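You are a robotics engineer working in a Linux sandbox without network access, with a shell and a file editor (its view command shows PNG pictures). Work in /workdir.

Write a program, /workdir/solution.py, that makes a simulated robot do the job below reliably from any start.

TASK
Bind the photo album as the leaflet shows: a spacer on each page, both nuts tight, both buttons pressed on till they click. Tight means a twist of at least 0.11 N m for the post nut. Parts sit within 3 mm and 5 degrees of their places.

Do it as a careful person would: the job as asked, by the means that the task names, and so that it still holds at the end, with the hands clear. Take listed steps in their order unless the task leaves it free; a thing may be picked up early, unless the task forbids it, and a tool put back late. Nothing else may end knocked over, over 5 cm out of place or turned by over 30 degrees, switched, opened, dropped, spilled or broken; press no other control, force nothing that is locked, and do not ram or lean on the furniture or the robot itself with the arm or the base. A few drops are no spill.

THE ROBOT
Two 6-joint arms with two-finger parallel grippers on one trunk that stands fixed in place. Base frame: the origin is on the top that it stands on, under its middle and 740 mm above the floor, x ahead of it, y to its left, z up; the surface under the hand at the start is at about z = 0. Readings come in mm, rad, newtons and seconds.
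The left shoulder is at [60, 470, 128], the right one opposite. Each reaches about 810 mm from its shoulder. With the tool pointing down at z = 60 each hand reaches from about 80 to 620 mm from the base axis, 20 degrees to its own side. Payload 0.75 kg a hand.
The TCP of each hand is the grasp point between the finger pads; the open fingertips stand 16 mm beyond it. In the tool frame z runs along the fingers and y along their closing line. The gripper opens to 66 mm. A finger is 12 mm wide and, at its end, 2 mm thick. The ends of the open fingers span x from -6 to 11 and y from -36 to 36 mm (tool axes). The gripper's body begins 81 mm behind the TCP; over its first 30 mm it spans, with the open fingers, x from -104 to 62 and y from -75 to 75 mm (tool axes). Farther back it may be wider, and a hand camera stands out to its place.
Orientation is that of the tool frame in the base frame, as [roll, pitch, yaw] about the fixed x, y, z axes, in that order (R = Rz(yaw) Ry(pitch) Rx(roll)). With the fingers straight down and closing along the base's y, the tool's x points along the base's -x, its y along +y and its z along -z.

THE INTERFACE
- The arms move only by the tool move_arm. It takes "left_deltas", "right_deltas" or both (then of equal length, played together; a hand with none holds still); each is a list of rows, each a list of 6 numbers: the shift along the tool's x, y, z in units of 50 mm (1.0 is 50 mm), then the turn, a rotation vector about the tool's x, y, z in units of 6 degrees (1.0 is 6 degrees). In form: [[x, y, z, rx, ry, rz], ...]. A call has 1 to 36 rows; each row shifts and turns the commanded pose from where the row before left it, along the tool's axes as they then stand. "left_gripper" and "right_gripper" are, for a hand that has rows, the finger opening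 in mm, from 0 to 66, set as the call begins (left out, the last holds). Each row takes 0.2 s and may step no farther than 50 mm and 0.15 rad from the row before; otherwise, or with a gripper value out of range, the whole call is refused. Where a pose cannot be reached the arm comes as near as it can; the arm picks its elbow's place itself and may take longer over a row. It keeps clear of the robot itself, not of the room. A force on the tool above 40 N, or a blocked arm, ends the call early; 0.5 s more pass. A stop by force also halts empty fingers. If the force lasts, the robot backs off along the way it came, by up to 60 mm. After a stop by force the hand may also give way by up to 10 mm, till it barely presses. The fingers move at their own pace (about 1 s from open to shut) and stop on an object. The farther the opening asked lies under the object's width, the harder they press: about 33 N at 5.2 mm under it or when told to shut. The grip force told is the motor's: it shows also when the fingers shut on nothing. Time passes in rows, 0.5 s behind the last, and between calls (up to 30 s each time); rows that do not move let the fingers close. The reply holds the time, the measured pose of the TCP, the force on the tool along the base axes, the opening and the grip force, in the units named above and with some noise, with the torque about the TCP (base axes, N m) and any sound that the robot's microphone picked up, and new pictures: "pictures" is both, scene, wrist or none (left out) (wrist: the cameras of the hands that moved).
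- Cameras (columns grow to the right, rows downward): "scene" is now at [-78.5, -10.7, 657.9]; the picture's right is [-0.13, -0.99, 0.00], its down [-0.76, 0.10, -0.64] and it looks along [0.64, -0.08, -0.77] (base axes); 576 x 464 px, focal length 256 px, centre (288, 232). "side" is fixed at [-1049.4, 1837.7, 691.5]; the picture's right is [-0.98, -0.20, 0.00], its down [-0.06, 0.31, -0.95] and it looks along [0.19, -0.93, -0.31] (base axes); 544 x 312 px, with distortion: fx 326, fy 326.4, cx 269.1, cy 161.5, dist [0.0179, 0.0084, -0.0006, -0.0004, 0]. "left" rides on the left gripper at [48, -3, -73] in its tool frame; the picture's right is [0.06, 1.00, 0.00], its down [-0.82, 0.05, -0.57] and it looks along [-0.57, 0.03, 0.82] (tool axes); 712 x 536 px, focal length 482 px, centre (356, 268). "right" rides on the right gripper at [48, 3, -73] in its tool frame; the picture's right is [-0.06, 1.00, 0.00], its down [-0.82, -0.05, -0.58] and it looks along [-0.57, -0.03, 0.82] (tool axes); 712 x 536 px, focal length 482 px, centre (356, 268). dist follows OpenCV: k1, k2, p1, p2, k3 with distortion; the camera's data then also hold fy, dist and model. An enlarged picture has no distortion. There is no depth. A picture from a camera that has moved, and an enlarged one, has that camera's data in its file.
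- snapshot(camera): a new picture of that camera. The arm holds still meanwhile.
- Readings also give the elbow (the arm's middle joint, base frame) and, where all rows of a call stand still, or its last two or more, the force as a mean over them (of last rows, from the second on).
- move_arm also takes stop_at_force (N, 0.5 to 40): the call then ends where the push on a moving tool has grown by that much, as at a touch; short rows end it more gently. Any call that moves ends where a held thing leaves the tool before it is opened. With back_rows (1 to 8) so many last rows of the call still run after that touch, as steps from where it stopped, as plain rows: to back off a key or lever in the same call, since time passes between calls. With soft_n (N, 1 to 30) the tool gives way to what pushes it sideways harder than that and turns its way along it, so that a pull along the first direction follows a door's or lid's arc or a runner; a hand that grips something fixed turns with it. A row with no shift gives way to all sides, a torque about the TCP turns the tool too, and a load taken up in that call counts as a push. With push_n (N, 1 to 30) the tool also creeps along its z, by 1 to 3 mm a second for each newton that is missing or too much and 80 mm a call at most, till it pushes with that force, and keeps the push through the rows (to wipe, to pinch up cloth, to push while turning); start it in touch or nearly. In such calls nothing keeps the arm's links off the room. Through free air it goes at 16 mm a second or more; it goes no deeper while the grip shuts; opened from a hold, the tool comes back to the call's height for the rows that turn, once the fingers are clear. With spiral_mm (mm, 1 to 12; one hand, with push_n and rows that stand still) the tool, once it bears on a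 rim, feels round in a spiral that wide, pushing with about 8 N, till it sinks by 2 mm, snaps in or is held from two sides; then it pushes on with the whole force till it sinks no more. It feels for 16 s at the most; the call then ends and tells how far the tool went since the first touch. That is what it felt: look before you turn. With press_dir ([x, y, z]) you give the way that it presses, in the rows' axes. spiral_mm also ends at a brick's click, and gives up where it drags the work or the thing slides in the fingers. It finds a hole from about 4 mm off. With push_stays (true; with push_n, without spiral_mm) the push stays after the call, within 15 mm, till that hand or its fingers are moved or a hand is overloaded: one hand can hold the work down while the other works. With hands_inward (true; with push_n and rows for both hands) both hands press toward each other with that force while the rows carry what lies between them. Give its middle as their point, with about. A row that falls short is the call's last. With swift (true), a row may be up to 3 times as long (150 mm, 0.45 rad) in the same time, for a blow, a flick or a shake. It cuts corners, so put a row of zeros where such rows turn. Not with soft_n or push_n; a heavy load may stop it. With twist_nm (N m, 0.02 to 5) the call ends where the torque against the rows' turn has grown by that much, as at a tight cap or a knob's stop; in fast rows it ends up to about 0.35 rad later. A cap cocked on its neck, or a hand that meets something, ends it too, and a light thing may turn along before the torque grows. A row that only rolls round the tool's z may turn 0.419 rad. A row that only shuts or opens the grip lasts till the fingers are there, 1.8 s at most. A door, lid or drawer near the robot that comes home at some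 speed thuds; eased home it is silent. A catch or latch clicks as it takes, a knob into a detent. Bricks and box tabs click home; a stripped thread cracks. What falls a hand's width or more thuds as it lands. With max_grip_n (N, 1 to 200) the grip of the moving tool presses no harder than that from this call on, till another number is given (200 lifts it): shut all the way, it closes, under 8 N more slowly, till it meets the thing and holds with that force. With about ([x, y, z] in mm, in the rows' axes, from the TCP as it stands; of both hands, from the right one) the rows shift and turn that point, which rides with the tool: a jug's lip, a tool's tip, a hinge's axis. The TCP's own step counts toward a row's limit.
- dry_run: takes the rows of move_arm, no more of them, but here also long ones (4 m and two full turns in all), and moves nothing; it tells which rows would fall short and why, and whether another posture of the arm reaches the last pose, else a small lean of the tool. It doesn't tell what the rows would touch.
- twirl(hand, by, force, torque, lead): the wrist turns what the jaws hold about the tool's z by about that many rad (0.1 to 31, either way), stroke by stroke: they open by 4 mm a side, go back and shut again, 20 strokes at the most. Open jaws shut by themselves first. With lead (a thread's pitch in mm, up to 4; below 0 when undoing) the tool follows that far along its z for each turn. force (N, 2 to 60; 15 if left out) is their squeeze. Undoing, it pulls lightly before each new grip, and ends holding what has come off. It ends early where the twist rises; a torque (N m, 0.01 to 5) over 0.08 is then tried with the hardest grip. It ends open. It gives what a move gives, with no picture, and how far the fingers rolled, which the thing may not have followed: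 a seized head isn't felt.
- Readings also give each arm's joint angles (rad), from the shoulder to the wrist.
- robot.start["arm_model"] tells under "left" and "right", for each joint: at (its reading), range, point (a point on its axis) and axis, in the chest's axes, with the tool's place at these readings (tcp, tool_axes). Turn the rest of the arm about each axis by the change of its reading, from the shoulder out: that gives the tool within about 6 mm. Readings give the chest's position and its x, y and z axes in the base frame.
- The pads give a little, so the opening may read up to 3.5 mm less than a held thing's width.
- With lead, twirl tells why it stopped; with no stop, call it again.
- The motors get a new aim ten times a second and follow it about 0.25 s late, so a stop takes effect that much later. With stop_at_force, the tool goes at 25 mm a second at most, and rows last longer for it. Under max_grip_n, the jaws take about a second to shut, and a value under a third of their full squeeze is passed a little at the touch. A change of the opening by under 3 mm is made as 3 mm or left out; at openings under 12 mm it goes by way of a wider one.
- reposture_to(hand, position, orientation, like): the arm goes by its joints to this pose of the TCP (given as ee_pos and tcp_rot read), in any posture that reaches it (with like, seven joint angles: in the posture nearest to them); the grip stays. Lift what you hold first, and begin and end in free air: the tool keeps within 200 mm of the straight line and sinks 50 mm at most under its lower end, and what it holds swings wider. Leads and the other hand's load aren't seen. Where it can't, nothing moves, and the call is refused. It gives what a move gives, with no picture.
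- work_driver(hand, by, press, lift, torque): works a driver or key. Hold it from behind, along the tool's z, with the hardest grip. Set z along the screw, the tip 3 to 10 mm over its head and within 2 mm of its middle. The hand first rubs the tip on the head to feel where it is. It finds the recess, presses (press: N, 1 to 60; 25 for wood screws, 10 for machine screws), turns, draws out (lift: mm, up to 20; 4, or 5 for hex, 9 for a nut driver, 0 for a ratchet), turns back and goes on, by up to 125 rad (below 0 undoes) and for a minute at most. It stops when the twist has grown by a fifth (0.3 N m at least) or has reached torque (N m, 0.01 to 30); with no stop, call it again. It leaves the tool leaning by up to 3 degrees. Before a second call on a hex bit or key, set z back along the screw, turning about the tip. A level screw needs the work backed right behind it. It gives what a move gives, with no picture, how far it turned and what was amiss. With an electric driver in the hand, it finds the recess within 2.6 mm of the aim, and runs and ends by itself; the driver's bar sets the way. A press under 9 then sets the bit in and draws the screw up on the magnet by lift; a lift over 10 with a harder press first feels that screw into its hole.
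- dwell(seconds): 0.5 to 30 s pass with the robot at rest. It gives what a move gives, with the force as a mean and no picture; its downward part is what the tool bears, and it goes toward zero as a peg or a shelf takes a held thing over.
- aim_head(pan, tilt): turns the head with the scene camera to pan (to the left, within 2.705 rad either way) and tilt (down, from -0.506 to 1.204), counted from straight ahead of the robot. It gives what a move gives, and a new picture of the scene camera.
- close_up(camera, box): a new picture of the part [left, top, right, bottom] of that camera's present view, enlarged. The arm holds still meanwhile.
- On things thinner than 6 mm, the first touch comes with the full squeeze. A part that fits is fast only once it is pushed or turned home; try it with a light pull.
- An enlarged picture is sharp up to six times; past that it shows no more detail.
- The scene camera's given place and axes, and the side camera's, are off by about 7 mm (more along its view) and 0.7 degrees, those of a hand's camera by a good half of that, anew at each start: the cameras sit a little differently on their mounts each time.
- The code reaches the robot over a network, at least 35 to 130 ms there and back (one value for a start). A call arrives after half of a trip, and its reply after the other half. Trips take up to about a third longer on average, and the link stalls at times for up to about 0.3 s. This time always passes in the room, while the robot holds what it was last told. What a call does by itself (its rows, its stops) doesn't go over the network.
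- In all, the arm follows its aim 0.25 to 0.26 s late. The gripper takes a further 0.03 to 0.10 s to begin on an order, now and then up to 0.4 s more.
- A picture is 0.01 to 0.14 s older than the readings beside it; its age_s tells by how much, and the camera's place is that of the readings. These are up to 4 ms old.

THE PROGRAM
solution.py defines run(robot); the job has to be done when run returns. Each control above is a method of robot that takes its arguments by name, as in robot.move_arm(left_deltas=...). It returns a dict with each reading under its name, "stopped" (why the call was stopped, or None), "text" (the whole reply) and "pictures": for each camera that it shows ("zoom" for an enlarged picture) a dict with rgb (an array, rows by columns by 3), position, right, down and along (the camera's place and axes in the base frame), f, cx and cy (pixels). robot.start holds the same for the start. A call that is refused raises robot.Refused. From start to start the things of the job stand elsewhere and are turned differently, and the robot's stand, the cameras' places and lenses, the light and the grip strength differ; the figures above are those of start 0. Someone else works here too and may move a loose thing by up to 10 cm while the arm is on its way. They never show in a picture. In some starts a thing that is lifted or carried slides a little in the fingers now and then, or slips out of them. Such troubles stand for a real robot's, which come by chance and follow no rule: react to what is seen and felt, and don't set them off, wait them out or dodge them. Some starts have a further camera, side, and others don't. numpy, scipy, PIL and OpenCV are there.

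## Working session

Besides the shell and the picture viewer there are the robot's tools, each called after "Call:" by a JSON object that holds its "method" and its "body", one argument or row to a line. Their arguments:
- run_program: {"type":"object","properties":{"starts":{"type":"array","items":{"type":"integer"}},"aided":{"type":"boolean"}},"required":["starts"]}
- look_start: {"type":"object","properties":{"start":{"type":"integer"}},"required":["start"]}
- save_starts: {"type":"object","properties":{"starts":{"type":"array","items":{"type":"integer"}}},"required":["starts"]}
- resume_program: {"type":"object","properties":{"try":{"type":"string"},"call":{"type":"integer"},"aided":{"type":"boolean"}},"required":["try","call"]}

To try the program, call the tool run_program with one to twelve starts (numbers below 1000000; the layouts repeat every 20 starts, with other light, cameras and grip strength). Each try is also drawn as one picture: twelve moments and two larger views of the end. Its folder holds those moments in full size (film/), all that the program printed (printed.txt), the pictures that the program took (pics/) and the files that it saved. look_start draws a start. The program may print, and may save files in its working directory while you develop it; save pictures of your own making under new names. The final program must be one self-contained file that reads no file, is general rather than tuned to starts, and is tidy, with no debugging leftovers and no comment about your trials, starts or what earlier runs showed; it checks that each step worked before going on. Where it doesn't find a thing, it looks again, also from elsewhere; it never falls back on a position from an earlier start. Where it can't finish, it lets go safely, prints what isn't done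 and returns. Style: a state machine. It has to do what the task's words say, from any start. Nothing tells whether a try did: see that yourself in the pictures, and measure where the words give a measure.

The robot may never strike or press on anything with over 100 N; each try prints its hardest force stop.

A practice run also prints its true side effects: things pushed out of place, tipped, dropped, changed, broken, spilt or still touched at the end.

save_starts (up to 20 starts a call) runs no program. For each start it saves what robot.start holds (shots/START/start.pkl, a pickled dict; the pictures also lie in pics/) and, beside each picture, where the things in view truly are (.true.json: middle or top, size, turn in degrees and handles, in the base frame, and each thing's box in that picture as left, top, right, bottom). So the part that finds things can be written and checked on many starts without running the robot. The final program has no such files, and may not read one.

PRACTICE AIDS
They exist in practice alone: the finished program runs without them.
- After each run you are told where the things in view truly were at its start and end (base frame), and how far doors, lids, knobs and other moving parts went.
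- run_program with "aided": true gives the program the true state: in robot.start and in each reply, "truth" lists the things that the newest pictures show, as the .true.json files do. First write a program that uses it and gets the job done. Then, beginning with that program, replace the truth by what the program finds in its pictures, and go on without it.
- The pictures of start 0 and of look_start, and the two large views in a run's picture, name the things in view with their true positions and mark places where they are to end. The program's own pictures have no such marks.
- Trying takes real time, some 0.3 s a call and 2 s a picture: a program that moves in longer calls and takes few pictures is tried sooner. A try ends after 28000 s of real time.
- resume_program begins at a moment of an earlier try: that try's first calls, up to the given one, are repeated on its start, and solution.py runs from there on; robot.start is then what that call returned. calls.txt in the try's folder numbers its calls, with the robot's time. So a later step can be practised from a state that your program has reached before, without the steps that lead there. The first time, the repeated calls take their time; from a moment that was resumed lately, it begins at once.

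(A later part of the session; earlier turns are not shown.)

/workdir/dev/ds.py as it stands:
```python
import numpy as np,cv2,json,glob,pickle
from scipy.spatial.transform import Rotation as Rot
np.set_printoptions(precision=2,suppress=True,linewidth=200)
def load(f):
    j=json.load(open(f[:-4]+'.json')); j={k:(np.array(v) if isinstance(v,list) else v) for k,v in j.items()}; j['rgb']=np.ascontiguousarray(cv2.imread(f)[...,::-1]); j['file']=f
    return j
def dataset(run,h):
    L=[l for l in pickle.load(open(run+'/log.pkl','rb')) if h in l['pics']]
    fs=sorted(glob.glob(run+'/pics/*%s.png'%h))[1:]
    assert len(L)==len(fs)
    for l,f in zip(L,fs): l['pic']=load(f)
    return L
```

```bash
cd /workdir; cat src/60_scout.py
```

```text
# ---------------------------------------------------------------- the leaflet

@dataclass
class Part:
    name: str
    shape: Shape
    colour: str
    seat: np.ndarray            # where it belongs, in the back cover's frame
    home: np.ndarray = None     # where it was first seen
    place: np.ndarray = None    # where it was last seen or put
    fast: bool = False          # whether it has been turned tight or has clicked
    pushes: int = 0             # how often the fingertips have pushed it down
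    misses: tuple = ()          # the tool's poses at which it could not be taken


def leaflet():
    """The parts in the order in which the leaflet mounts them."""
    parts, top = [], 0.0
    for colour in PAGE_COLOURS:
        parts.append(Part('the %s page' % colour, PAGE, colour, shift(z=top + PAGE.height)))
        top += PAGE.height + SPACER.height
        parts.append(Part('the spacer on the %s page' % colour, SPACER, 'kraft', shift(0, HOLE_Y, top)))
    top += COVER.height
    parts.append(Part('the front cover', COVER, 'teal', shift(z=top)))
    for name, end in (('left', -1), ('right', 1)):
        parts.append(Part('the %s nut' % name, NUT, 'brass', shift(end * HOLE_X, HOLE_Y, top + NUT.height)))
    for colour, end in (('red', -1), ('yellow', 1)):
        parts.append(Part('the %s button' % colour, BUTTON, colour, shift(end * STUD_X, STUD_Y, top + BUTTON.height)))
    return parts


# ---------------------------------------------------------------- finding things

TABLE = np.array([[20.0, -560.0], [510.0, 560.0]])      # corners of the part of the table that is searched
# Views of the back cover: along it, across it and above it, then the tool's turns about x, y and z in degrees.
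CALIBRATION_VIEWS = ((90, 0, 125, 0, 0, 0), (95, -10, 135, 0, 0, 40), (95, 0, 110, 0, -17, 0),
                     (85, -25, 135, 0, 17, 0), (90, 0, 115, 17, 0, 0), (90, 0, 115, -17, 0, 0),
                     (60, -45, 150, 0, 0, 90), (90, 10, 135, 0, 0, -35), (70, 10, 85, 0, 0, 0))
# Views of the table: distance from the arm's foot, height, lean and bearings, the last two in degrees.
SWEEP = ((390, 250, 10, (-68, -45, -22, 0)), (260, 290, 15, (-15, -50, -85)), (200, 240, 30, (-100, -60, -20, 15)))
SHEET_GRIPS = (48, 48, 26, 56)      # from a sheet's middle; its rack stands in between
TILTS = [turn(*tilt * np.array([np.cos(way), np.sin(way)])) for tilt, count in ((0.45, 6), (0.9, 8), (1.45, 8))
         for way in np.arange(count) * 2 * np.pi / count]


class Scout:
    """Keeps the two arms out of each other's way, and finds the album and the loose parts."""

    def __init__(self, robot):
        self.robot = robot
        self.arms = [Arm(robot, hand) for hand in ('left', 'right')]
        self.album = None       # the pose of the back cover
        self.views = []         # the last sweep of the table
        self.bare = None        # the hue of the bare table
        self.vacated = []       # shapes and poses in that sweep that have been dealt with
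        self.mounted = []

    def use(self, arm):
        """Gives the work to this arm; the other one goes out of its way."""
        if arm is not self.arm:
            self.arm.park()
            arm.take(self.arm.reply)
            self.arm = arm
        return arm

    def end_of(self, arm):
        """The end of the album that is nearer to the arm, as the sign of its x."""
        return 1 if apply(inv(self.album), arm.foot)[0] > 0 else -1

    def arm_for(self, part):
        """The arm that mounts a nut or a button."""
        return min(self.arms, key=lambda arm: arm.distance(self.album @ part.seat))

    def along(self, arm, pose, position):
        """A tool pose at the position in a sheet's frame, from which the camera looks along the sheet."""
        end = self.end_of(arm)
        return pose @ pointing_down(np.multiply(position, (end, 1, 1)), 0 if end > 0 else np.pi)

    def sheet_grasp(self, arm, part, pose):
        """The fingers take a sheet by its long edges and reach a little under it; after a miss, at another place."""
        tilt = np.cross(UP, pose[:3, 2])
        excess = tilt * np.clip(1 - 0.3 / max(norm(tilt), 1e-6), 0, 1)
        flatter = pose_of(pose[:3, 3], rotation_of(-excess) @ pose[:3, :3])
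        x = SHEET_GRIPS[len(part.misses) % len(SHEET_GRIPS)]
        return self.along(arm, flatter, (x, 0, PAD[2] - part.shape.height - 3.5))

    # ------------------------------------------------------------ the album

    def views_of_the_middle(self):
        """Views that may show the album, each with the spread of its camera's errors."""
        for arm in self.arms:
            self.use(arm).park()
        picture = self.robot.aim_head(pan=0.0, tilt=0.9)['pictures']['scene']
        yield View(picture, camera_pose(picture)), spread(5, 0.1, 0.05, 5)
        for arm in self.arms[::-1]:
            for bearing in (-56, -46, -66):
                yield self.use(arm).look(arm.around(bearing * DEG, 450, 170), grip=OPEN), spread(10, 10, 6, 6)

    def find_album(self):
        for view, sigma in self.views_of_the_middle():
            guesses = propose([view], BACK, 'white', (180, -200), (500, 200), BACK_Z, ALL_ROUND[:36] - np.pi, 3)
            fit = best_fit([view], BACK, 'white', guesses, sigma, 8)
            D('album', fit.support, fit.count, fit.pose[:3, 3], yaw_of(fit.pose) / DEG)  #D
            if fit.sure(0.8, 55):
                self.album = level(np.r_[fit.pose[:2, 3], BACK_Z], yaw_of(fit.pose))
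                return
        raise Setback('the back cover is not to be seen')

    def calibrate_arm(self, arm):
        """Learns the arm's errors from views of the back cover; gives the last view."""
        records, casts, album = [], [], self.album
        for *position, x, y, z in CALIBRATION_VIEWS:
            goal = self.along(arm, album, position) @ turn(z=-arm.side * z * DEG) @ turn(x * DEG, y * DEG)
            view = self.use(arm).look(goal, grip=OPEN)
            guesses = propose([view], BACK, 'white', album[:2, 3] - 60, album[:2, 3] + 60, BACK_Z,
                              yaw_of(album) + np.arange(-9, 10, 3) * DEG, 2)
            fit = best_fit([view], BACK, 'white', guesses, spread(10, 10, 6, 6), 4 if len(records) > 2 else 12)
            D(arm.hand, 'back', fit.support, fit.count, fmt(step_between(album, fit.pose)))  #D
            if fit.sure(0.75, 55):
                covariance = inv(fit.information + 1e-6 * np.eye(6)) + np.diag(spread(0.06, 0.06, 0.04, 0.04) ** 2)
                records.append((arm.angles, inv(view.pose) @ fit.pose, np.linalg.cholesky(inv(covariance)).T))
                casts.append(view.tone_at(apply(fit.pose, BACK.face)) - tone(COLOURS['white']))
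                arm.calibration.fit(records, album)
        if len(records) >= 5:
            records = [record for record, misfit in zip(records, arm.calibration.fit(records, album)) if misfit < 12]
        if len(records) < 5:
            raise Setback('the views of the back cover do not agree')
        misfit = arm.calibration.fit(records, album)  #D
        D('calib', misfit, np.degrees(arm.calibration.numbers[:6]), arm.calibration.numbers[16:19], np.median(casts, 0))  #D
        arm.calibration.fit(records, album)
        arm.cast = np.median(casts, 0) * (1, 1, 0)
        view.pose = arm.calibration.camera(arm.angles)
        return view

    def face_posts(self, views):
        """Turns the album's frame so that the posts stand at its positive y."""
        def strangeness(album):
            posts = [apply(album, [(x, HOLE_Y, z) for z in range(14, 36, 2)]) for x in (-HOLE_X, HOLE_X)]
            tones = [view.tone_at(post) for view in views for post in posts]
            return np.mean([1.0 if seen is None else norm((seen - tone(COLOURS['brass']))[:2]) for seen in tones])

        D('posts', strangeness(self.album), strangeness(self.album @ turn(z=np.pi)))  #D
        self.album = min((self.album, self.album @ turn(z=np.pi)), key=strangeness)

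    def follow_album(self, part, pose, share):
        """Moves the album's frame toward where a mounted sheet is seen."""
        step = step_between(self.album, levelled(pose) @ inv(part.seat))
        self.album = self.album @ step_pose(share * step * (1, 1, 0, 0, 0, 1))

    def sight_album(self, view, reach):
        """Takes the album's place anew from its topmost leaf, if the view shows that within reach of its old place."""
        leaves = [done for done in self.mounted if done.shape in (PAGE, COVER)]
        top = leaves[-1] if leaves else Part('the back cover', BACK, 'white', np.eye(4))
        pose = self.album @ top.seat
        for done in self.mounted:
            if done.seat[2, 3] > top.seat[2, 3]:
                view.hide(apply(self.album @ done.seat, done.shape.points))
        guesses = [pose] + propose([view], top.shape, top.colour, pose[:2, 3] - reach, pose[:2, 3] + reach, pose[2, 3],
                                   yaw_of(pose) + np.linspace(-1, 1, 21) * reach / 200)
        fit = best_fit([view], top.shape, top.colour, guesses, spread(2, 0.5, 0.3, 1), 3)
        D('album', fit.support, fit.count, fit.keys, fmt(step_between(pose, fit.pose)))  #D
        if fit.sure(0.7, 20 if reach < 10 else 55) and (top.shape is BACK or fit.colour == top.colour):
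            self.follow_album(top, fit.pose, 1.0)

    # ------------------------------------------------------------ the loose parts

    def sweep(self, offset=0.0):
        """Looks over the whole table with both hands."""
        self.views, self.vacated = [], [(BACK, self.album)]
        for arm in sorted(self.arms, key=lambda arm: arm is not self.arm):
            for distance, z, lean, bearings in SWEEP:
                for bearing in bearings:
                    goal = arm.around((bearing - offset) * DEG, distance, z, lean * DEG)
                    self.views.append(self.use(arm).look(goal, grip=OPEN))
        grid = np.stack(np.meshgrid(*(np.arange(low, high, 10) for low, high in TABLE.T), [0]), -1)[:, :, 0]
        self.bare = commonest(hues_at(self.views, grid))

    def swept_places(self, part):
        shape = part.shape
        z = shape.height + (2 if shape.round else RACK_Z)
        return propose(self.views, shape, part.colour, *TABLE, z, shape.yaws, 3, 0.25, self.vacated)

    def places_around(self, part, place):
        """Looks round a place from which the part has gone."""
        shape, arm = part.shape, self.use(min(self.arms, key=lambda arm: arm.distance(place)))
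        distance, bearing = np.clip(arm.distance(place) - 30, 200, 390), arm.side * arm.bearing(place)
        views = [arm.look(arm.around(bearing + side / distance, distance, 230, 15 * DEG), grip=OPEN)
                 for side in (-90, 0, 90)]
        low, high = np.clip([place[:2, 3] - 150, place[:2, 3] + 150], TABLE[0] - 80, TABLE[1] + 80)
        for z in (2, COVER_Z) if shape.round else (RACK_Z, 2, COVER_Z):
            ignored = [(done.shape, self.album @ done.seat) for done in self.mounted if done.shape.round or z < COVER_Z]
            yield from propose(views, shape, part.colour, low, high, z + shape.height, shape.yaws, 2, 0.25, ignored)

    def places(self, part):
        """Where the part may lie, the likeliest place first; looks farther afield as the places run out."""
        if part.place is not None:
            if apart(part.place, self.album) > 100:
                yield part.place
            yield from self.places_around(part, part.place)
        for offset in (None, 0, 12):
            if offset is not None:
                self.sweep(offset)
            for rank, place in enumerate(self.swept_places(part)):
                self.vacated.append((part.shape, place))
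                yield place
                if rank == 0 and offset is None:
                    yield from self.places_around(part, place)

    def find(self, part):
        """Finds the part and leaves the arm that is to take it above it; gives the views from there."""
        for place in self.places(part):
            fit, views = (self.examine_round if part.shape.round else self.examine_sheet)(part, place)
            D('examine', part.name, place[:3, 3], '->', fit.support, fit.count, fit.keys, fit.colour, fit.pose[:3, 3], tilt_of(fit.pose) / DEG, yaw_of(fit.pose) / DEG)  #D
            taken = [self.album @ done.seat for done in self.mounted if done.shape is part.shape]
            mounted = any(norm((fit.pose - seat)[:3, 3]) < (12.5 if part.shape.round else 4.5) for seat in taken)
            if self.believes(part, fit) and not mounted:
                leans = tilt_of(fit.pose) > (8 if part.shape.round else 2) * DEG
                part.place = fit.pose if leans else levelled(fit.pose)
                part.home = part.place if part.home is None else part.home
                return views
        return []

    @staticmethod
    def believes(part, fit):
        if part.shape.round:
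            return fit.sure(0.7, 25)
        return fit.sure(0.65, 40) and fit.keys > 0.3 and fit.colour == part.colour

    def examine_sheet(self, part, place):
        shape = part.shape
        options = [(arm, pose, self.sheet_grasp(arm, part, pose)) for arm in self.arms
                   for pose in [levelled(place)] + [levelled(place) @ turn(z=np.pi)] * (shape is SPACER)]
        options = [(arm.distance(grasp) + 60 * abs(arm.twist_at(grasp)), arm, pose, grasp)
                   for arm, pose, grasp in options if arm.reaches(grasp) and arm.reaches(shift(z=40) @ grasp)]
        if not options:
            return Sighting(place), []
        _, arm, place, grasp = min(options, key=lambda option: option[0])
        view = self.use(arm).look(arm.raised(grasp, max(grasp[2, 3] + 75, 100)) @ shift(8), grip=OPEN)
        flat = [guess for z in (place[2, 3], BOARD_Z + shape.height, shape.height)
                for guess in propose([view], shape, part.colour, place[:2, 3] - 14, place[:2, 3] + 14, z,
                                     yaw_of(place) + np.arange(-8, 9, 2) * DEG)]
        rolls = (25, -25, 50, -50) if shape is SPACER else (9, -9, 18, -18)
        tilts = [turn(x=roll * DEG) for roll in rolls] + [turn(y=pitch * DEG) for pitch in (5, -5, 11, -11, 18, -18)]
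        leaning = [guess @ tilt for guess in flat[:2] for tilt in tilts]
        fit = best_fit([view], shape, part.colour, flat + leaning, spread(3, 5, 3, 3), 4)
        if self.believes(part, fit):
            view = arm.look(shift(z=28) @ self.sheet_grasp(arm, part, fit.pose), grip=shape.width + 12)
            fit = fit_shape([view], shape, part.colour, fit.pose, spread(2, 1, 0.5, 1), 2)
        return fit, [view]

    def examine_round(self, part, place):
        """Looks from both sides and from above, since one view does not tell how the thing leans."""
        shape, arm = part.shape, self.arm_for(part)
        if arm.distance(place) > 530:
            arm = min(self.arms, key=lambda arm: arm.distance(place))
        goals = [arm.upright(place[:3, 3]) @ turn(x=lean) @ shift(z=-height)
                 for lean, height in ((0.6, 115), (-0.6, 115), (0, 90))]
        views = [self.use(arm).look(goal, grip=OPEN) for goal in goals if arm.reaches(goal)]
        if not views:
            return Sighting(place), []
        levels = (0, BOARD_Z, RACK_Z + 3) if place[2, 3] < 45 else (place[2, 3] - shape.height, BACK_Z)
        low, high = place[:2, 3] - 20, place[:2, 3] + 20
        flat = [guess for z in levels for guess in propose(views, shape, part.colour, low, high, z + shape.height, [0])]
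        leaning = [guess @ shift(z=-4) @ tilt @ shift(z=4) for guess in flat[:2] for tilt in TILTS]
        fit = best_fit(views, shape, part.colour, flat + leaning, spread(5, 5, 15, 1), 5)
        better = button_pose(views, fit.pose) if shape is BUTTON and fit.sure() else None
        D('  outline', fit.pose[:3, 3], tilt_of(fit.pose) / DEG, better is not None)  #D
        if better is not None:
            fit.pose = better @ shift(z=0.4)
        return fit, views

    def free_spot(self):
        """A bare spot on the table that both hands reach, as the working hand sees it now."""
        spots = np.array([(x, y, 0) for x in np.arange(self.album[0, 3] - 130, 130, -20) for y in (0, -25, 25)])
        arm, middle = self.arm, pose_of(spots.mean(0))
        view = arm.look(arm.around(arm.side * arm.bearing(middle), arm.distance(middle) - 50, 230))
        disc = [(radius * np.cos(way), radius * np.sin(way), 0) for radius in range(0, 46, 5) for way in ALL_ROUND[::3]]
        stretch = np.array([max(each.distance(pose_of(spot)) for each in self.arms) for spot in spots])
        cost = clutter(hues_at([view], spots[:, None] + disc), self.bare) + 0.002 * np.maximum(stretch - 505, 0)
        D('spot', cost, spots[cost.argmin()])  #D
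        return spots[cost.argmin()]
```

```bash
cd /workdir; cat src/70_binder.py
```

```text
# ---------------------------------------------------------------- the job

class State(Enum):
    CALIBRATE = auto()      # find the album and learn the arms' errors from it
    SURVEY = auto()         # look over the table
    LOCATE = auto()         # find the part whose turn it is
    PICK = auto()
    SET_DOWN = auto()       # lay it down again, for the other hand or for a better grip
    THREAD = auto()         # bring it onto its posts or its stud
    LOWER = auto()          # slide a sheet down the posts and let go
    RUN_DOWN = auto()       # turn a nut until it bears
    TIGHTEN = auto()
    PRESS = auto()          # press a held button on
    PUSH = auto()           # push down with the fingertips what stands too high
    CHECK = auto()          # look whether the part is where it belongs
    RECOVER = auto()
    FINISH = auto()
    DONE = auto()


MOST_SETBACKS = 8           # for one part
STROKE = 2.75               # the wrist turns a nut from this twist to its opposite
TIGHT = 0.11                # N m
TORQUES = (0.17, 0.17, 0.16, 0.15)      # at which the last turns of a nut aim, to leave a margin
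# Ways in which a sheet may have slid in the fingers, and a nut or a button.
SHEET_SLIDES = [shift(x, 0, z) @ turn(y=pitch * DEG) for pitch, z in ((0, 0), (4, 0), (-4, 0), (0, -4), (9, 0), (-9, 0))
                for x in (0, 7, -7)]
ROUND_SLIDES = [shift(x, 0, z) for z in (0, -4, 4) for x in (0, 4, -4)]


class Binder(Scout):
    """The state machine: each state is a method of its name that gives the next state."""

    def __init__(self, robot):
        super().__init__(robot)
        self.todo = leaflet()
        self.held = None        # the part's pose in the tool frame, while it is carried
        self.close_views = []   # of the part, before it is taken
        self.offered = False    # whether it has been brought to its seat since it was last found
        self.setbacks = 0

    @property
    def part(self):
        return self.todo[0]

    @property
    def seat(self):
        return self.album @ self.part.seat

    @property
    def tips(self):
        """The height of the posts or the stud that the part goes on."""
        return STUD_Z if self.part.shape is BUTTON else POST_Z

    def run(self):
        state = State.CALIBRATE
        while state is not State.DONE:
            D('==', state.name, self.part.name if self.todo else '', 'clock', self.arm.reply['clock'])  #D
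            try:
                state = getattr(self, state.name.lower())()
            except (Setback, self.robot.Refused) as setback:
                print('%s, %s: %s' % (self.part.name, state.name.lower(), setback))
                D('SETBACK', setback)  #D
                self.setbacks += 1
                state = State.RECOVER if self.setbacks <= MOST_SETBACKS + 2 else State.FINISH

    def calibrate(self):
        self.find_album()
        self.face_posts([self.calibrate_arm(arm) for arm in self.arms[::-1]])
        return State.SURVEY

    def survey(self):
        self.sweep()
        return State.LOCATE

    def locate(self):
        self.close_views = self.find(self.part) if self.setbacks <= MOST_SETBACKS else []
        if not self.close_views:
            return State.FINISH
        self.offered = self.is_on(self.part.place)
        self.setbacks += self.offered
        return State.CHECK if self.offered else State.PICK

    def is_on(self, pose):
        """Whether the part, at this pose, is on its posts or its stud."""
        offsets = apply(pose, self.part.shape.holes) - apply(self.seat, self.part.shape.holes)
        tips = self.tips - self.seat[2, 3] + self.part.shape.height
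        return norm(offsets[:, :2], axis=1).max() < 3.5 and -3 < offsets[:, 2].max() < tips - 1

    # ------------------------------------------------------------ taking and carrying

    def clutter_beside(self, yaws):
        """For each yaw of the tool, how much the ground under the open fingers differs from that under the part."""
        shape, place = self.part.shape, self.part.place
        bottom = max(place[2, 3] - shape.height, 0)
        patch = [(x, side * (shape.width / 2 + y), 4)
                 for x in range(-9, 10, 3) for y in range(4, 13, 2) for side in (1, -1)]
        for view in self.close_views:
            view.hide(apply(place, shape.points * (1.15, 1.15, 1)))
        hues = hues_at(self.close_views, np.array([apply(level((*place[:2, 3], bottom), yaw), patch) for yaw in yaws]))
        return np.maximum(clutter(hues, self.bare if bottom < BOARD_Z / 2 else commonest(hues)) - 0.05, 0)

    def round_grasp(self):
        """The best tool pose for a nut or a button: the fingers come down on bare ground and clear the robot."""
        arm, part = self.arm, self.part
        shape, place, tilt = part.shape, part.place, tilt_of(part.place)
        hub = apply(place, (0, 0, -5 if shape is NUT else -2))
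        inward = arm.bearing(place) + np.pi
        if tilt > 8 * DEG:
            way = np.arctan2(place[1, 2], place[0, 2])
            options = [(way + flip, sign * lean) for flip, sign in ((0, -1), (np.pi, 1))
                       for lean in (min(tilt, 20 * DEG), 0, -15 * DEG)]
        else:
            options = [(inward + twist, 0) for twist in np.arange(-2.7, 2.8, 0.3)]
            options += [(inward + twist, lean * DEG) for lean in (15, 22, 30) for twist in np.arange(-1.2, 1.3, 0.3)]
        grasps = [pointing_down(hub, yaw) @ turn(y=lean) @ shift(*(3.5 * UP - PAD)) for yaw, lean in options]
        costs = 6 * self.clutter_beside([yaw for yaw, _ in options]) * (tilt <= 8 * DEG)
        for index, grasp in enumerate(grasps):
            costs[index] += 0.02 * abs(arm.twist_at(grasp)) + 1.5 * (np.pi - tilt_of(inv(place) @ grasp))
            costs[index] += 0.3 * sum(norm(step_between(miss, grasp)[3:] * (4, 4, 1)) < 0.7 for miss in part.misses)
        for index in np.argsort(costs):
            beyond = shift(12 * np.cos(inward), 12 * np.sin(inward), -8) @ grasps[index]
            if arm.reaches(grasps[index]) and arm.clears(arm.raised(beyond), beyond):
                D('grasp', costs, index, np.degrees(options[index]))  #D
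                return grasps[index]
        raise OutOfReach(arm.hand)

    def approach_round(self):
        """Brings the open fingers close over a nut or a button and looks once more; gives the grasp."""
        arm, part, grasp = self.arm, self.part, self.round_grasp()
        part.misses += (grasp,)
        arm.move(arm.raised(grasp), grip=part.shape.width + 14)
        view = arm.look(shift(z=24) @ grasp, pace=20)
        fit = fit_shape([view], part.shape, part.colour, part.place, spread(2, 0.5, 1, 1), 3)
        D('last look', fit.support, fit.count, fmt(step_between(part.place, fit.pose)))  #D
        if not fit.sure(0.4, 12) or apart(fit.pose, part.place) > 3.5:
            raise Setback('it is no longer there')
        return grasp

    def pick(self):
        arm, part, shape = self.arm, self.part, self.part.shape
        if shape.round:
            slack = {NUT: 6.3, BUTTON: 3.3}[shape] if part.misses else 2.5      # after a miss, a shallow grip will do
            grasp = self.approach_round()
        else:
            slack, grasp = shape.height + 3.2, self.sheet_grasp(arm, part, part.place)
            part.misses += (grasp,)
        arm.descend(grasp, PAD, 1.2)
        D('down', arm.offset(grasp, PAD), arm.force)  #D
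        if arm.offset(grasp, PAD)[2] > slack:
            raise Setback('the fingers do not come down beside it')
        arm.grip(shape.width - (4.5 if shape.round else 3.5))
        D('shut', arm.width, arm.squeeze, arm.offset(grasp, PAD))  #D
        if not arm.holds(shape.width):
            raise Setback('the fingers have not taken it')
        self.held, part.misses = inv(arm.pose) @ part.place, ()
        if shape.round:
            slant = np.arctan2(-self.held[0, 2], -self.held[2, 2])
            self.held = shift(self.held[0, 3], 0, self.held[2, 3]) @ turn(y=slant) @ pointing_down((0, 0, 0), 0)
        arm.withdraw(20)
        if not arm.holds(shape.width):
            raise Setback('it has left the fingers')
        arm.glide(arm.raised(grasp), pace=25)
        return State.SET_DOWN if self.askew or (shape.round and arm is not self.arm_for(part)) else State.THREAD

    @property
    def askew(self):
        """Whether the part leans too much in the fingers to be mounted."""
        return np.pi - tilt_of(self.held) > (6 if self.part.shape.round else 8) * DEG

    def inspect_held(self, goal=None):
        """Sees how the part sits in the fingers, from the goal if one is given; gives the view."""
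        arm, part, shape = self.arm, self.part, self.part.shape
        view = arm.look(goal, pace=12) if goal is not None else arm.look()
        if not arm.holds(shape.width):
            raise Setback('it has left the fingers')
        guess = arm.pose @ self.held
        if shape.round:
            guesses = [guess @ slide for slide in ROUND_SLIDES]
            fit = best_fit([view], shape, part.colour, guesses, spread(2, 2, 0.3, 1), 2.5)
            fit.pose = pose_of(fit.pose[:3, 3], guess[:3, :3])
        else:
            pivot = shift(*apply(inv(self.held), PAD))
            guesses = [guess @ pivot @ slide @ inv(pivot) for slide in SHEET_SLIDES]
            fit = best_fit([view], shape, part.colour, guesses, spread(3, 2, 3, 2), 3)
        D('held', fit.support, fit.count, fit.keys, fmt(step_between(guess, fit.pose)), arm.width, arm.squeeze)  #D
        if not (fit.sure(0.55, 15) if shape.round else fit.sure(0.55, 35) and fit.keys > 0.2):
            raise Setback('it is not seen in the fingers')
        self.held = inv(arm.pose) @ fit.pose
        view.hide(apply(fit.pose, shape.points))
        return view

    def set_down(self):
        """A sheet goes back to where it lay, a nut or a button onto the table between the hands."""
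        arm, part, shape = self.arm, self.part, self.part.shape
        foot = apply(self.held, (0, 0, -shape.height))
        if shape.round:
            spot = self.free_spot()
            lean = np.clip(np.arctan2(self.held[0, 2], -self.held[2, 2]), -30 * DEG, 30 * DEG)
            goals = [arm.upright(spot, twist) @ turn(y=lean) @ shift(*-foot) for twist in (0, 1.5, -1.5, 2.6)]
            goal = next((goal for goal in goals if arm.reaches(goal) and arm.reaches(shift(z=50) @ goal)), goals[0])
            part.place = level(spot + UP * shape.height)
        else:
            part.place = part.home if arm.reaches(part.home @ inv(self.held)) else levelled(part.place)
            goal = part.place @ inv(self.held)
        arm.move(arm.raised(goal))
        arm.move(shift(z=24) @ goal, pace=20)
        arm.descend(goal, foot, 0.5)
        D('set', arm.offset(goal, foot), arm.force)  #D
        self.let_go(30)
        return State.LOCATE

    def let_go(self, rise):
        self.held = None
        self.arm.withdraw(rise, self.part.shape.width + 13)

    # ------------------------------------------------------------ mounting

    def thread(self):
        arm, part, shape = self.arm, self.part, self.part.shape
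        if shape.round:
            arm.move(self.along(arm, self.album, (62, part.seat[1, 3] / 2, 105)))
            self.sight_album(self.inspect_held(), 4)
        on_tips = shift(z=self.tips + shape.height - self.seat[2, 3]) @ self.seat
        if shape.round:
            ways = [on_tips @ turn(z=way + np.pi / 2 * (shape is BUTTON)) for way in (0, np.pi)]
            on_tips = min(ways, key=lambda pose: abs(arm.twist_at(pose)))
        arm.move(shift(z=36) @ on_tips @ inv(self.held))
        arm.clicks = 0
        for _ in range(7):
            before = apply(self.held, shape.holes)
            self.inspect_held(shift(z=17) @ on_tips @ inv(self.held))
            if self.askew:
                self.setbacks += 1
                return State.SET_DOWN
            if abs(apply(self.held, shape.holes) - before).max() < 3 and self.feel_on(on_tips):
                return {NUT: State.RUN_DOWN, BUTTON: State.PRESS}.get(shape, State.LOWER)
        raise Setback('it does not go on')

    def feel_on(self, on_tips):
        """Lowers the held part past the tips and tells whether it has gone on; if not, lifts it off again.

        While only one hole of a sheet is on, the sheet is swung a little about that one.
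        """
        arm, shape = self.arm, self.part.shape
        self.offered, pivot = True, shape.holes.mean(0)
        for depth, swing in ((3.0, 0), (6.0, 0.5), (9.0, -0.5)):
            goal = on_tips @ shift(*pivot) @ turn(z=swing * DEG) @ shift(*-pivot) @ inv(self.held)
            arm.descend(shift(z=-depth - 1) @ goal, apply(self.held, pivot), 1.0)
            self.inspect_held()
            offsets = apply(arm.pose @ self.held, shape.holes) - apply(on_tips, shape.holes)
            on = ((offsets[:, 2] < -2) | (arm.clicks > 0)) & (norm(offsets[:, :2], axis=1) < 3)
            D('  holes', offsets.ravel(), on, arm.force)  #D
            if on.all():
                return True
            if not on.any() or arm.force[2] > 9:
                break
            pivot = shape.holes[on.argmax()]
        D('STALL')  #D
        arm.withdraw(4 - min(offsets[:, 2].min(), 0))
        return False

    def lower(self):
        arm, shape = self.arm, self.part.shape
        goal, middle = self.seat @ inv(self.held), apply(self.held, shape.holes.mean(0))
        clearance = 5.5 if shape is SPACER else 2.5     # the fingertips stay above the pile and its photos
        goal = shift(z=max(0, self.seat[2, 3] - shape.height + clearance - apply(goal, PAD)[2])) @ goal
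        arm.descend(goal, middle, 2.0, force=8, loose=0.7)
        D('lowered', arm.offset(goal, middle), arm.force)  #D
        self.part.place = self.seat
        self.let_go(25)
        return State.CHECK

    def grip_nut(self):
        """Lets go of the nut, rolls the wrist back above it and grips it hard again."""
        arm, clear = self.arm, POST_Z + 11
        self.part.place, self.held = self.seat, None
        for attempt in range(4):
            arm.withdraw(max(clear - apply(arm.pose, PAD)[2], 0), NUT.width + 18)
            if attempt == 0:
                arm.roll(arm.twist - STROKE - 0.05)
                arm.drags.append(abs(arm.torque))
            goal = pointing_down(np.r_[self.seat[:2, 3], COVER_Z + 5.5], yaw_of(arm.pose)) @ shift(*-PAD)
            if norm(arm.offset(goal, PAD)[:2]) > 3 or tilt_of(inv(goal) @ arm.pose) > 1.5 * DEG:
                arm.glide(shift(z=clear + 3 - apply(goal, PAD)[2]) @ goal)
            arm.descend(goal, PAD, 1.5)
            offset = arm.offset(goal, PAD)
            D('  regrip', offset, tilt_of(inv(goal) @ arm.pose) / DEG, arm.force)  #D
            if norm(offset[:2]) < 2 and -3.5 < offset[2] < 2:
                arm.grip(0)
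                if not arm.holds(NUT.width):
                    raise Setback('the fingers have not taken it')
                return
        raise Setback('the fingers do not come down beside it')

    def turn_nut(self, angle, pace, torque):
        """Turns the nut with a light push; tells whether it has resisted with that torque."""
        stopped = self.arm.roll(angle, pace, twist_nm=torque, push_n=3, about=[PAD[0], 0, 0])
        D('  turned', self.arm.twist, torque, self.arm.reply[self.arm.hand + '_wrist_torque'], self.arm.width, self.arm.squeeze, apply(self.arm.pose, PAD) - self.seat[:3, 3])  #D
        if stopped and 'torque' not in stopped:
            raise Setback(stopped)
        return bool(stopped)

    def run_down(self):
        for _ in range(12):
            self.grip_nut()
            if self.turn_nut(self.arm.twist + STROKE, 0.3, TIGHT):
                return State.TIGHTEN
        raise Setback('it turns and turns')

    def tighten(self):
        """Slow turns from fresh grips measure the twist like a torque wrench, up to where the fingers slip."""
        arm, twists = self.arm, []
        for torque in TORQUES:
            self.grip_nut()
            twists.append(torque if self.turn_nut(0.7, 0.05, torque) else arm.torque - np.median(arm.drags))
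            D('  twist', twists[-1], torque, np.median(arm.drags))  #D
            if not 0.07 < twists[-1] < torque:
                break
        if np.mean(twists[-2:]) < TIGHT:
            raise Setback('it is not tight yet')
        self.part.fast = True
        self.let_go(20)
        return State.CHECK

    def press_until_click(self, grip):
        for force in (14, 26):
            if not self.arm.clicks:
                self.arm.play([STILL] * 10, grip, push_n=force)
                D('  pressed', force, apply(self.arm.pose, PAD) - self.seat[:3, 3], self.arm.reply[self.arm.hand + '_wrist_force'], self.arm.clicks)  #D
        self.part.fast = self.part.fast or self.arm.clicks > 0

    def press(self):
        self.held, self.part.place = None, self.seat
        self.press_until_click(0)
        self.let_go(20)
        return State.CHECK

    def push(self):
        part, shape = self.part, self.part.shape
        ends = apply(part.place, shape.holes)
        spot = ends.mean(0) + 0.75 * (ends[ends[:, 2].argmax()] - ends.mean(0))
        arm = self.use(min(self.arms, key=lambda arm: arm.distance(pose_of(spot))))
        yaw = yaw_of(self.along(arm, self.album, (0, 0, 0)))
        goal = pointing_down(np.r_[spot[:2], self.seat[2, 3]], yaw) @ shift(*-PAD)
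        part.pushes += 1
        arm.move(shift(z=part.place[2, 3] - self.seat[2, 3] + 22) @ goal, grip=0)
        arm.descend(goal, PAD, 1.5, force=8)
        if shape is BUTTON:
            self.press_until_click(None)
        arm.withdraw(25)
        return State.CHECK

    # ------------------------------------------------------------ checking

    def sight_seat(self):
        """The part as it is seen on its posts or its stud, or None."""
        part, shape = self.part, self.part.shape
        arm = self.use(self.arm_for(part)) if shape.round else self.arm
        if shape.round:
            guesses, sigma = [shift(z=z) @ self.seat for z in (0, 4)], spread(1, 3, 0.5, 1)
            positions = [(abs(part.seat[0, 3]) + 12, part.seat[1, 3], z) for z in (72, 95)]
        else:
            spine = shift(*shape.holes.mean(0))
            heights, sigma = np.arange(0, POST_Z - self.seat[2, 3] + 5, 6), spread(2, 3, 3, 1)
            guesses = [shift(z=z) @ self.seat @ spine @ turn(roll * DEG, pitch * DEG) @ inv(spine)
                       for roll in (0, 10, 20) for z in heights for pitch in (0, 4, -4)]
            positions = [(x, part.seat[1, 3], z + part.seat[2, 3]) for x, z in ((63, 88), (80, 115))]
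        for position in positions:
            view = arm.look(self.along(arm, self.album, position), grip=OPEN)
            fit = best_fit([view], shape, part.colour, guesses, sigma, 3)
            D('seat', fit.support, fit.count, fit.keys, fit.colour, fmt(step_between(self.seat, fit.pose)))  #D
            if self.believes(part, fit) and self.is_on(fit.pose):
                return fit.pose
        self.sight_album(view, 100)
        return None

    def check(self):
        part, shape = self.part, self.part.shape
        if self.setbacks > MOST_SETBACKS:
            return State.FINISH
        pose = self.sight_seat()
        if pose is None and not part.fast:
            self.setbacks += 1
            return State.LOCATE
        part.place = pose = self.seat if pose is None else pose
        high = (apply(pose, shape.holes) - apply(self.seat, shape.holes))[:, 2].max()
        if shape is NUT and (not part.fast or high > 2):
            self.setbacks += 1
            return State.RUN_DOWN
        if part.pushes < 2 and (not part.fast if shape is BUTTON else high > 4):
            return State.PUSH
        if shape is BUTTON and not part.fast and high > 1:
            raise Setback('it has not clicked')
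        if not shape.round:
            self.follow_album(part, pose, 0.5)
        self.mounted.append(self.todo.pop(0))
        self.setbacks, self.offered = 0, False
        return State.LOCATE if self.todo else State.FINISH

    def recover(self):
        arm, part = self.arm, self.part
        if not self.views:
            return State.CALIBRATE
        if self.held is not None:
            if arm.holds(part.shape.width):
                arm.withdraw(max(POST_Z + 25 - apply(arm.pose, PAD)[2], 0))
                return State.SET_DOWN
            lost = arm.pose @ self.held
            part.place = level(np.r_[lost[:2, 3], BOARD_Z + part.shape.height], yaw_of(lost))
        self.held = None
        arm.withdraw(25, max(arm.width, part.shape.width) + 10)
        return State.CHECK if self.offered else State.LOCATE

    def finish(self):
        """Lets go of what is still held and takes both hands away."""
        arm = self.arm
        try:
            if self.held is not None and arm.holds(self.part.shape.width):
                arm.descend(shift(z=-arm.pose[2, 3]) @ arm.pose, PAD, 0.0)
            if arm.squeeze > 3:
                arm.grip(arm.width + 14)
                arm.withdraw(30)
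            for each in sorted(self.arms, key=lambda each: each is not arm):
                self.use(each).park()
        except (Setback, self.robot.Refused) as setback:
            print('The hands may not be clear: %s' % setback)
        print('Not done: %s.' % ', '.join(part.name for part in self.todo) if self.todo else 'The album is bound.')
        return State.DONE


def run(robot):
    Binder(robot).run()
```

```bash
cd /workdir; ls runs | tr '\n' ' '; echo; cat dev/lib.py; cat dev/rerun.py; cat dev/build.sh; cat dev/ed.py; ls /tmp/rr
```

```text
002_start0 003_start0 004_start0 005_start0 005_start3 006_start0 007_start0 007_start18 007_start19 007_start3 010_start18 011_start18 012_start1 012_start18 012_start8 013_start1 013_start18 013_start8 014_start8 015_start18 016_start18 017_start18 018_start18 019_start18 020_start18 021_start11 021_start13 021_start15 021_start17 021_start3 021_start8 022_start18 023_start0 023_start101 023_start106 023_start11 023_start15 023_start17 023_start3 023_start8 024_start0 024_start1 024_start11 024_start13 024_start14 024_start16 024_start17 024_start19 024_start3 024_start5 024_start6 024_start8 025_start0 025_start22 025_start24 025_start27 025_start28 025_start29 025_start30 025_start32 025_start33 025_start35 025_start38 025_start6 026_start38 027_start38 027_start41 027_start43 027_start45 027_start46 027_start48 027_start51 027_start53 027_start54 027_start56 027_start57 027_start59 
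import glob,os,sys
_d=os.path.dirname(os.path.abspath(__file__))
for _f in sorted(glob.glob(_d+'/../src/[1-8]*.py')): exec(compile(open(_f).read(),_f,'exec'))
from ds import load,dataset,pickle,json
def draw(view,shape,pose,im=None,col=(0,255,0),k=1):
    if im is None:
        im=view.rgb[...,::-1].astype('u1').copy(); im[view.clear<.5]=im[view.clear<.5]//2+np.array([60,0,0],'u1')
        if k!=1: im=cv2.resize(im,None,fx=k,fy=k,interpolation=cv2.INTER_CUBIC)
    for u in (view.project(apply(pose,shape.points))+.5)*k-.5:
        if abs(u).max()<9000: cv2.circle(im,(int(u[0]*16),int(u[1]*16)),16,col,-1,cv2.LINE_AA,4)
    return im
def tile(ims,cols,w=None,out='v/a.png'):
    if w: ims=[cv2.resize(i,(w,int(w*ims[0].shape[0]/ims[0].shape[1])),interpolation=cv2.INTER_AREA) for i in ims]
    ims=list(ims)
    while len(ims)%cols: ims.append(0*ims[0])
    cv2.imwrite(out,np.vstack([np.hstack(ims[i:i+cols]) for i in range(0,len(ims),cols)]))
def fmt(s): return np.r_[s[:3],np.degrees(s[3:])]
def unpack(d):
    v=View(dict(rgb=d['rgb'],f=d['f'],cx=d['centre'][0]+.5,cy=d['centre'][1]+.5),d['pose'],d['cast']); v.clear=d['clear'].astype('f4'); return v
def rr(who,shape=None,pat='*'):
    for f in sorted(glob.glob('/tmp/rr/%s.pkl'%pat)):
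        for d in pickle.load(open(f,'rb')):
            if d['who']==who and shape in(None,d.get('shape')):
                d['views']=[unpack(v) for v in d['views']]; d['run']=f[8:-4]; yield d
def crop(view,p,k=3,half=75,shape=None,pose=None,colour=None):
    c=view.project(np.array([p]))[0]; x0,y0=int(c[0]-half),int(c[1]-half)
    im=cv2.warpAffine(view.rgb[...,::-1].astype('u1'),np.array([[k,0,-k*x0+(k-1)/2],[0,k,-k*y0+(k-1)/2]],float),(2*half*k,2*half*k),flags=cv2.INTER_CUBIC)
    if shape is not None:
        ink=view.expected(colour) if shape.glossy else view.tone_at(apply(pose,shape.face))
        rows,px,n,found=trace_edges(view,shape,pose,ink,4)
        for r,u,ok in zip(rows,px,found):
            m=view.project(apply(pose,shape.points[r:r+1]))[0]
            for w,col in ((m,(0,255,0)),)+(((u,(255,80,0)),) if ok else ()):
                w=(w-(x0,y0)+.5)*k-.5; cv2.circle(im,(int(w[0]*16),int(w[1]*16)),22,col,-1,cv2.LINE_AA,4)
    return im
# replays a run offline; collects the arguments of chosen functions.  usage: rerun.py RUN START -> /tmp/rr/RUN_START.pkl
import sys,os,glob,pickle,types,copy,numpy as np
sys.path.insert(0,'/workdir/dev'); from ds import load
def rerun(run,s,patch):
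    d='/workdir/runs/%s_start%d'%(run,s); C=pickle.load(open(d+'/calls.pkl','rb'))
    src=open(d+'/solution.py').read().split('# ---- development wrapper')[0]
    m=types.ModuleType('m'); sys.modules['m']=m; m.D=lambda *a:None; m.fmt=lambda s:s; exec(compile(src,'sol','exec'),m.__dict__)
    fs={h:sorted(glob.glob(d+'/pics/*_%s.png'%h),key=lambda f:int(f.split('/')[-1].split('_')[0]))[1:] for h in('left','right','scene')}
    class End(BaseException): pass
    class Robot:
        class Refused(Exception): pass
        start=pickle.load(open('/workdir/shots/%d/start.pkl'%s,'rb')); i=0; last=None
        def __getattr__(z,n):
            def g(**k):
                if z.i>=len(C) or C[z.i][0]!=n or set(C[z.i][1])!=set(k): print('end',s,z.i,len(C)); raise End
                r=dict(C[z.i][2]); z.i+=1; z.last=r
                h='scene' if n=='aim_head' else k['camera'] if n=='snapshot' else [x[:-7] for x in k if x.endswith('_deltas')][0] if 'pictures' in k else None
                if h: r['pictures']={h:load(fs[h].pop(0))}
                return r
            return g
    rb=Robot(); patch(m,rb)
    try: m.run(rb)
    except End: pass
def pack(v): return dict(rgb=v.rgb.astype('u1'),pose=v.pose,cast=v.cast,f=v.focal,centre=v.centre,clear=v.clear>.5)
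if __name__=='__main__':
    run=sys.argv[1]; os.makedirs('/tmp/rr',exist_ok=True)
    for s in map(int,sys.argv[2:]):
        out=[]
        def patch(m,rb):
            bf=m.best_fit
            def best_fit(views,shape,colour,guesses,sigma,reach):
                r=bf(views,shape,colour,guesses,sigma,reach); who=sys._getframe(1).f_code.co_name
                if shape.round or who=='sight_album':
                    me=sys._getframe(1).f_locals['self']
                    out.append(dict(who=who,call=rb.i,shape=[k for k in('NUT','BUTTON','COVER','PAGE','BACK') if getattr(m,k) is shape][0],colour=colour,views=[pack(v) for v in views],pose=r.pose,support=r.support,count=r.count,truth=rb.last.get('truth'),hand=me.arm.hand,tool=me.arm.pose,guess=guesses[0] if guesses else None))
                return r
            m.best_fit=best_fit
            sw=m.Scout.sweep
            def sweep(self,offset=0.): sw(self,offset); out.append(dict(who='sweep',views=[pack(v) for v in self.views],album=self.album,cal=[a.calibration.numbers for a in self.arms]))
            m.Scout.sweep=sweep
        rerun(run,s,patch); pickle.dump(out,open('/tmp/rr/%s_%d.pkl'%(run,s),'wb'))
#!/bin/sh
# dev/build.sh [final]
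cd /workdir
if [ "$1" = final ]; then cat src/[1-7]*.py | grep -v '  #D$' > solution.py; else cat src/[1-7]*.py dev/wrap.py > solution.py; fi
python3 -m py_compile solution.py && wc -l solution.py
def sub(f,*pairs):
    f='/workdir/src/'+f; s=open(f).read()
    for a,b in zip(pairs[::2],pairs[1::2]):
        assert s.count(a)==1,(s.count(a),a)
        s=s.replace(a,b)
    open(f,'w').write(s)
024_0.pkl
024_1.pkl
024_11.pkl
024_13.pkl
024_14.pkl
024_16.pkl
024_17.pkl
024_3.pkl
024_6.pkl
024_8.pkl
```

```bash
cd /workdir; grep -n "examine\|outline\|== LOCATE\|SETBACK" runs/027_start41/dbg.txt | tail -60
```

```text
347:[301] == LOCATE the front cover clock 517.2
348:[303] examine the front cover [ 392.  -189.5   20.5] -> 0.99 146 0.96 teal [ 393.08 -190.54   20.92] 0.12 -87.3
376:[323] == LOCATE the left nut clock 550.9
377:[327]   outline [248.45 456.76  19.62] 2.8 False
378:[327] examine the left nut [249. 458.  15.] -> 0.96 175 0.92 yellow [248.45 456.76  19.62] 2.8 -0.01
493:[435] == LOCATE the right nut clock 752.0
494:[438]   outline [ 32.51 236.82  12.22] 1.05 False
495:[438] examine the right nut [ 33. 238.  15.] -> 0.93 169 1.0 kraft [ 32.51 236.82  12.22] 1.05 0.0
522:[460] == LOCATE the right nut clock 793.9
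523:[465]   outline [172.82  24.59  13.07] 1.48 False
524:[465] examine the right nut [173.05  25.    13.  ] -> 0.93 168 1.0 kraft [172.82  24.59  13.07] 1.48 -0.0
655:[589] == LOCATE the red button clock 995.0
656:[592]   outline [ 244.17 -337.82   16.62] 12.87 True
657:[592] examine the red button [ 245.  -338.    12.3] -> 0.91 126 1.0 red [ 243.99 -337.55   17.01] 0.9 -132.54
682:[612] == LOCATE the red button clock 1030.1
683:[618]   outline [132.75 -24.39   8.99] 11.94 True
684:[618] examine the red button [134.09 -25.    10.3 ] -> 0.9 121 1.0 red [132.67 -24.11   9.45] 0.22 -173.74
719:[644] == LOCATE the yellow button clock 1078.5
720:[647]   outline [ 510.22 -159.55    4.61] 113.45 False
721:[647] examine the yellow button [ 505.  -135.    12.3] -> 0.55 48 1.0 yellow [ 510.22 -159.55    4.61] 113.45 1.59
722:[651]   outline [ 532.95 -145.45   -1.06] 38.47 False
723:[651] examine the yellow button [ 523.  -146.    12.3] -> 0.86 38 1.0 yellow [ 532.95 -145.45   -1.06] 38.47 -0.93
728:[654] SETBACK it is no longer there
733:[656] == LOCATE the yellow button clock 1110.2
735:[657] SETBACK stopped in row 10 (right hand): the force on the tool passed its limit at 43 N (the readings are from after the stop); the commanded pose is now the measured one
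740:[658] == LOCATE the yellow button clock 1115.1
742:[659]   outline [ 531.8  -149.89    9.53] 64.99 False
743:[659] examine the yellow button [ 532.95 -145.45   -1.06] -> 0.89 39 1.0 yellow [ 531.8  -149.89    9.53] 64.99 0.34
750:[662] SETBACK it is no longer there
759:[665] == LOCATE the yellow button clock 1125.2
761:[666]   outline [ 534.67 -148.6     6.55] 39.99 False
762:[666] examine the yellow button [ 531.8  -149.89    9.53] -> 0.88 38 1.0 yellow [ 534.67 -148.6     6.55] 39.99 13.7
769:[669] SETBACK it is no longer there
774:[670] == LOCATE the yellow button clock 1137.2
776:[671]   outline [ 534.22 -136.06    3.43] 39.56 False
777:[671] examine the yellow button [ 534.67 -148.6     6.55] -> 0.88 38 1.0 yellow [ 534.22 -136.06    3.43] 39.56 15.02
783:[674] SETBACK stopped in row 5 (right hand): the force on the tool passed its limit at 48 N (the readings are from after the stop); the commanded pose is now the measured one
788:[675] == LOCATE the yellow button clock 1150.4
790:[676]   outline [0. 0. 0.] 0.0 False
791:[676] examine the yellow button [ 534.22 -136.06    3.43] -> 0.0 0 0.0 None [0. 0. 0.] 0.0 0.0
796:[680]   outline [ 530.94 -168.02    9.13] 64.14 False
797:[680] examine the yellow button [ 538.22 -163.06   12.3 ] -> 0.88 38 1.0 yellow [ 530.94 -168.02    9.13] 64.14 16.95
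803:[683] SETBACK stopped in row 7 (right hand): the force on the tool passed its limit at 47 N (the readings are from after the stop); the commanded pose is now the measured one
808:[684] == LOCATE the yellow button clock 1172.1
811:[686]   outline [ 538.91 -182.13    9.53] 68.25 False
812:[686] examine the yellow button [ 530.94 -168.02    9.13] -> 0.48 42 1.0 green [ 538.91 -182.13    9.53] 68.25 46.9
817:[690]   outline [ 531.07 -164.67   10.18] 63.72 False
818:[690] examine the yellow button [ 537.94 -161.02   12.3 ] -> 0.88 38 1.0 yellow [ 531.07 -164.67   10.18] 63.72 16.76
825:[693] SETBACK it is no longer there
830:[694] == LOCATE the yellow button clock 1198.3
834:[697]   outline [ 536.82 -164.92   16.26] 29.17 False
835:[697] examine the yellow button [ 531.07 -164.67   10.18] -> 0.53 46 1.0 green [ 536.82 -164.92   16.26] 29.17 9.02
840:[701]   outline [ 535.   -164.83   10.84] 39.31 False
841:[701] examine the yellow button [ 538.07 -160.67   12.3 ] -> 0.88 38 1.0 yellow [ 535.   -164.83   10.84] 39.31 15.12
848:[704] SETBACK it is no longer there
855:[706] == LOCATE the yellow button clock 1226.3
858:[708]   outline [ 533.92 -174.99    6.91] 39.8 False
859:[708] examine the yellow button [ 535.   -164.83   10.84] -> 0.88 38 1.0 yellow [ 533.92 -174.99    6.91] 39.8 13.92
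865:[711] SETBACK stopped in row 7 (right hand): the force on the tool passed its limit at 40 N (the readings are from after the stop); the commanded pose is now the measured one
870:[712] == LOCATE the yellow button clock 1241.0
```

```bash
cd /workdir; ls shots/0 shots/0/pics; python3 - <<'E'
import json,glob
for s in list(range(20))+[41,38]:
    T={}
    for f in glob.glob('shots/%d/pics/*.true.json'%s):
        d=json.load(open(f))
        if s==0 and 'scene' in f: print(json.dumps(d)[:1500])
        for t in (d if isinstance(d,list) else d.get('things',d.get('truth'))):
            T[(t['name'],tuple(round(x) for x in t.get('middle',t.get('top'))))]=t
    print(s,[ (k[0][:12],k[1]) for k in sorted(T) if not any(w in k[0] for w in('page','spacer','cover'))])
E
```

```text
shots/0:
pics
start.pkl

shots/0/pics:
000_left.json
000_left.png
000_left.true.json
000_right.json
000_right.png
000_right.true.json
000_scene.json
000_scene.png
000_scene.true.json
000_side.json
000_side.png
000_side.true.jsonTraceback (most recent call last):
  File "<stdin>", line 8, in <module>
TypeError: 'NoneType' object is not iterable
```

```bash
cd /workdir; export OMP_NUM_THREADS=1; (timeout 560 python3 dev/rerun.py 027 41 > /tmp/rr41.log 2>&1 &  timeout 560 python3 dev/rerun.py 027 38 > /tmp/rr38.log 2>&1; wait); cat /tmp/rr41.log /tmp/rr38.log; ls /tmp/rr
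```

```text
the yellow button, pick: it is no longer there
the yellow button, locate: stopped in row 10 (right hand): the force on the tool passed its limit at 43 N (the readings are from after the stop); the commanded pose is now the measured one
the yellow button, pick: it is no longer there
the yellow button, pick: it is no longer there
the yellow button, pick: stopped in row 5 (right hand): the force on the tool passed its limit at 48 N (the readings are from after the stop); the commanded pose is now the measured one
the yellow button, pick: stopped in row 7 (right hand): the force on the tool passed its limit at 47 N (the readings are from after the stop); the commanded pose is now the measured one
the yellow button, pick: it is no longer there
the yellow button, pick: it is no longer there
the yellow button, pick: stopped in row 7 (right hand): the force on the tool passed its limit at 40 N (the readings are from after the stop); the commanded pose is now the measured one
Not done: the yellow button.
the left nut, tighten: it is not tight yet
the right nut, set_down: stopped in row 5 (left hand): the held thing left the tool; the commanded pose is now the measured one
Not done: the right nut, the red button, the yellow button.
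024_0.pkl
024_1.pkl
024_11.pkl
024_13.pkl
024_14.pkl
024_16.pkl
024_17.pkl
024_3.pkl
024_6.pkl
024_8.pkl
027_38.pkl
027_41.pkl
```

```bash
cd /workdir; head -c 1200 shots/0/pics/000_scene.true.json; echo; ls runs/027_start41 runs/027_start41/film; head -c 2500 runs/027_start41/printed.txt
```

```text
{"time_s": 0.0, "things": [{"name": "album page", "centre": [352.0, -279.0, 19.0], "size": [170.0, 58.0, 5.0], "yaw": -89.0, "tilt": 0, "foot_top_z": [17.0, 22.0], "box": [327, 240, 385, 261]}, {"name": "spacer strip", "centre": [405.0, 392.0, 18.0], "size": [170.0, 14.0, 3.0], "yaw": 0.0, "tilt": 0, "foot_top_z": [17.0, 20.0], "box": [127, 237, 146, 284]}, {"name": "album page", "centre": [270.0, 222.0, 19.0], "size": [170.0, 58.0, 5.0], "yaw": -90.0, "tilt": 0, "foot_top_z": [17.0, 22.0], "box": [155, 280, 220, 306]}, {"name": "spacer strip", "centre": [405.0, 362.0, 18.0], "size": [170.0, 14.0, 3.0], "yaw": 0.0, "tilt": 0, "foot_top_z": [17.0, 20.0], "box": [138, 236, 156, 283]}, {"name": "album page", "centre": [450.0, 222.0, 19.0], "size": [170.0, 58.0, 5.0], "yaw": -90.0, "tilt": 0, "foot_top_z": [17.0, 22.0], "box": [167, 232, 223, 252]}, {"name": "spacer strip", "centre": [405.0, 332.0, 18.0], "size": [170.0, 14.0, 3.0], "yaw": 0.0, "tilt": 0, "foot_top_z": [17.0, 20.0], "box": [149, 235, 165, 281]}, {"name": "album page", "centre": [262.0, -280.0, 19.0], "size": [170.0, 58.0, 5.0], "yaw": -89.0, "tilt": 0, "foot_top_z": [17.0, 22.0], "box": [334, 263, 397, 288]}, {"name": 
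runs/027_start41:
calls.pkl
calls.txt
dbg.txt
film
film.png
pics
printed.txt
solution.py

runs/027_start41/film:
00_0s.png
01_37s.png
02_97s.png
03_141s.png
04_198s.png
05_290s.png
06_453s.png
07_620s.png
08_768s.png
09_898s.png
10_1109s.png
11_1244s.png
the yellow button, pick: it is no longer there
the yellow button, locate: stopped in row 10 (right hand): the force on the tool passed its limit at 43 N (the readings are from after the stop); the commanded pose is now the measured one
the yellow button, pick: it is no longer there
the yellow button, pick: it is no longer there
the yellow button, pick: stopped in row 5 (right hand): the force on the tool passed its limit at 48 N (the readings are from after the stop); the commanded pose is now the measured one
the yellow button, pick: stopped in row 7 (right hand): the force on the tool passed its limit at 47 N (the readings are from after the stop); the commanded pose is now the measured one
the yellow button, pick: it is no longer there
the yellow button, pick: it is no longer there
the yellow button, pick: stopped in row 7 (right hand): the force on the tool passed its limit at 40 N (the readings are from after the stop); the commanded pose is now the measured one
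Not done: the yellow button.
```

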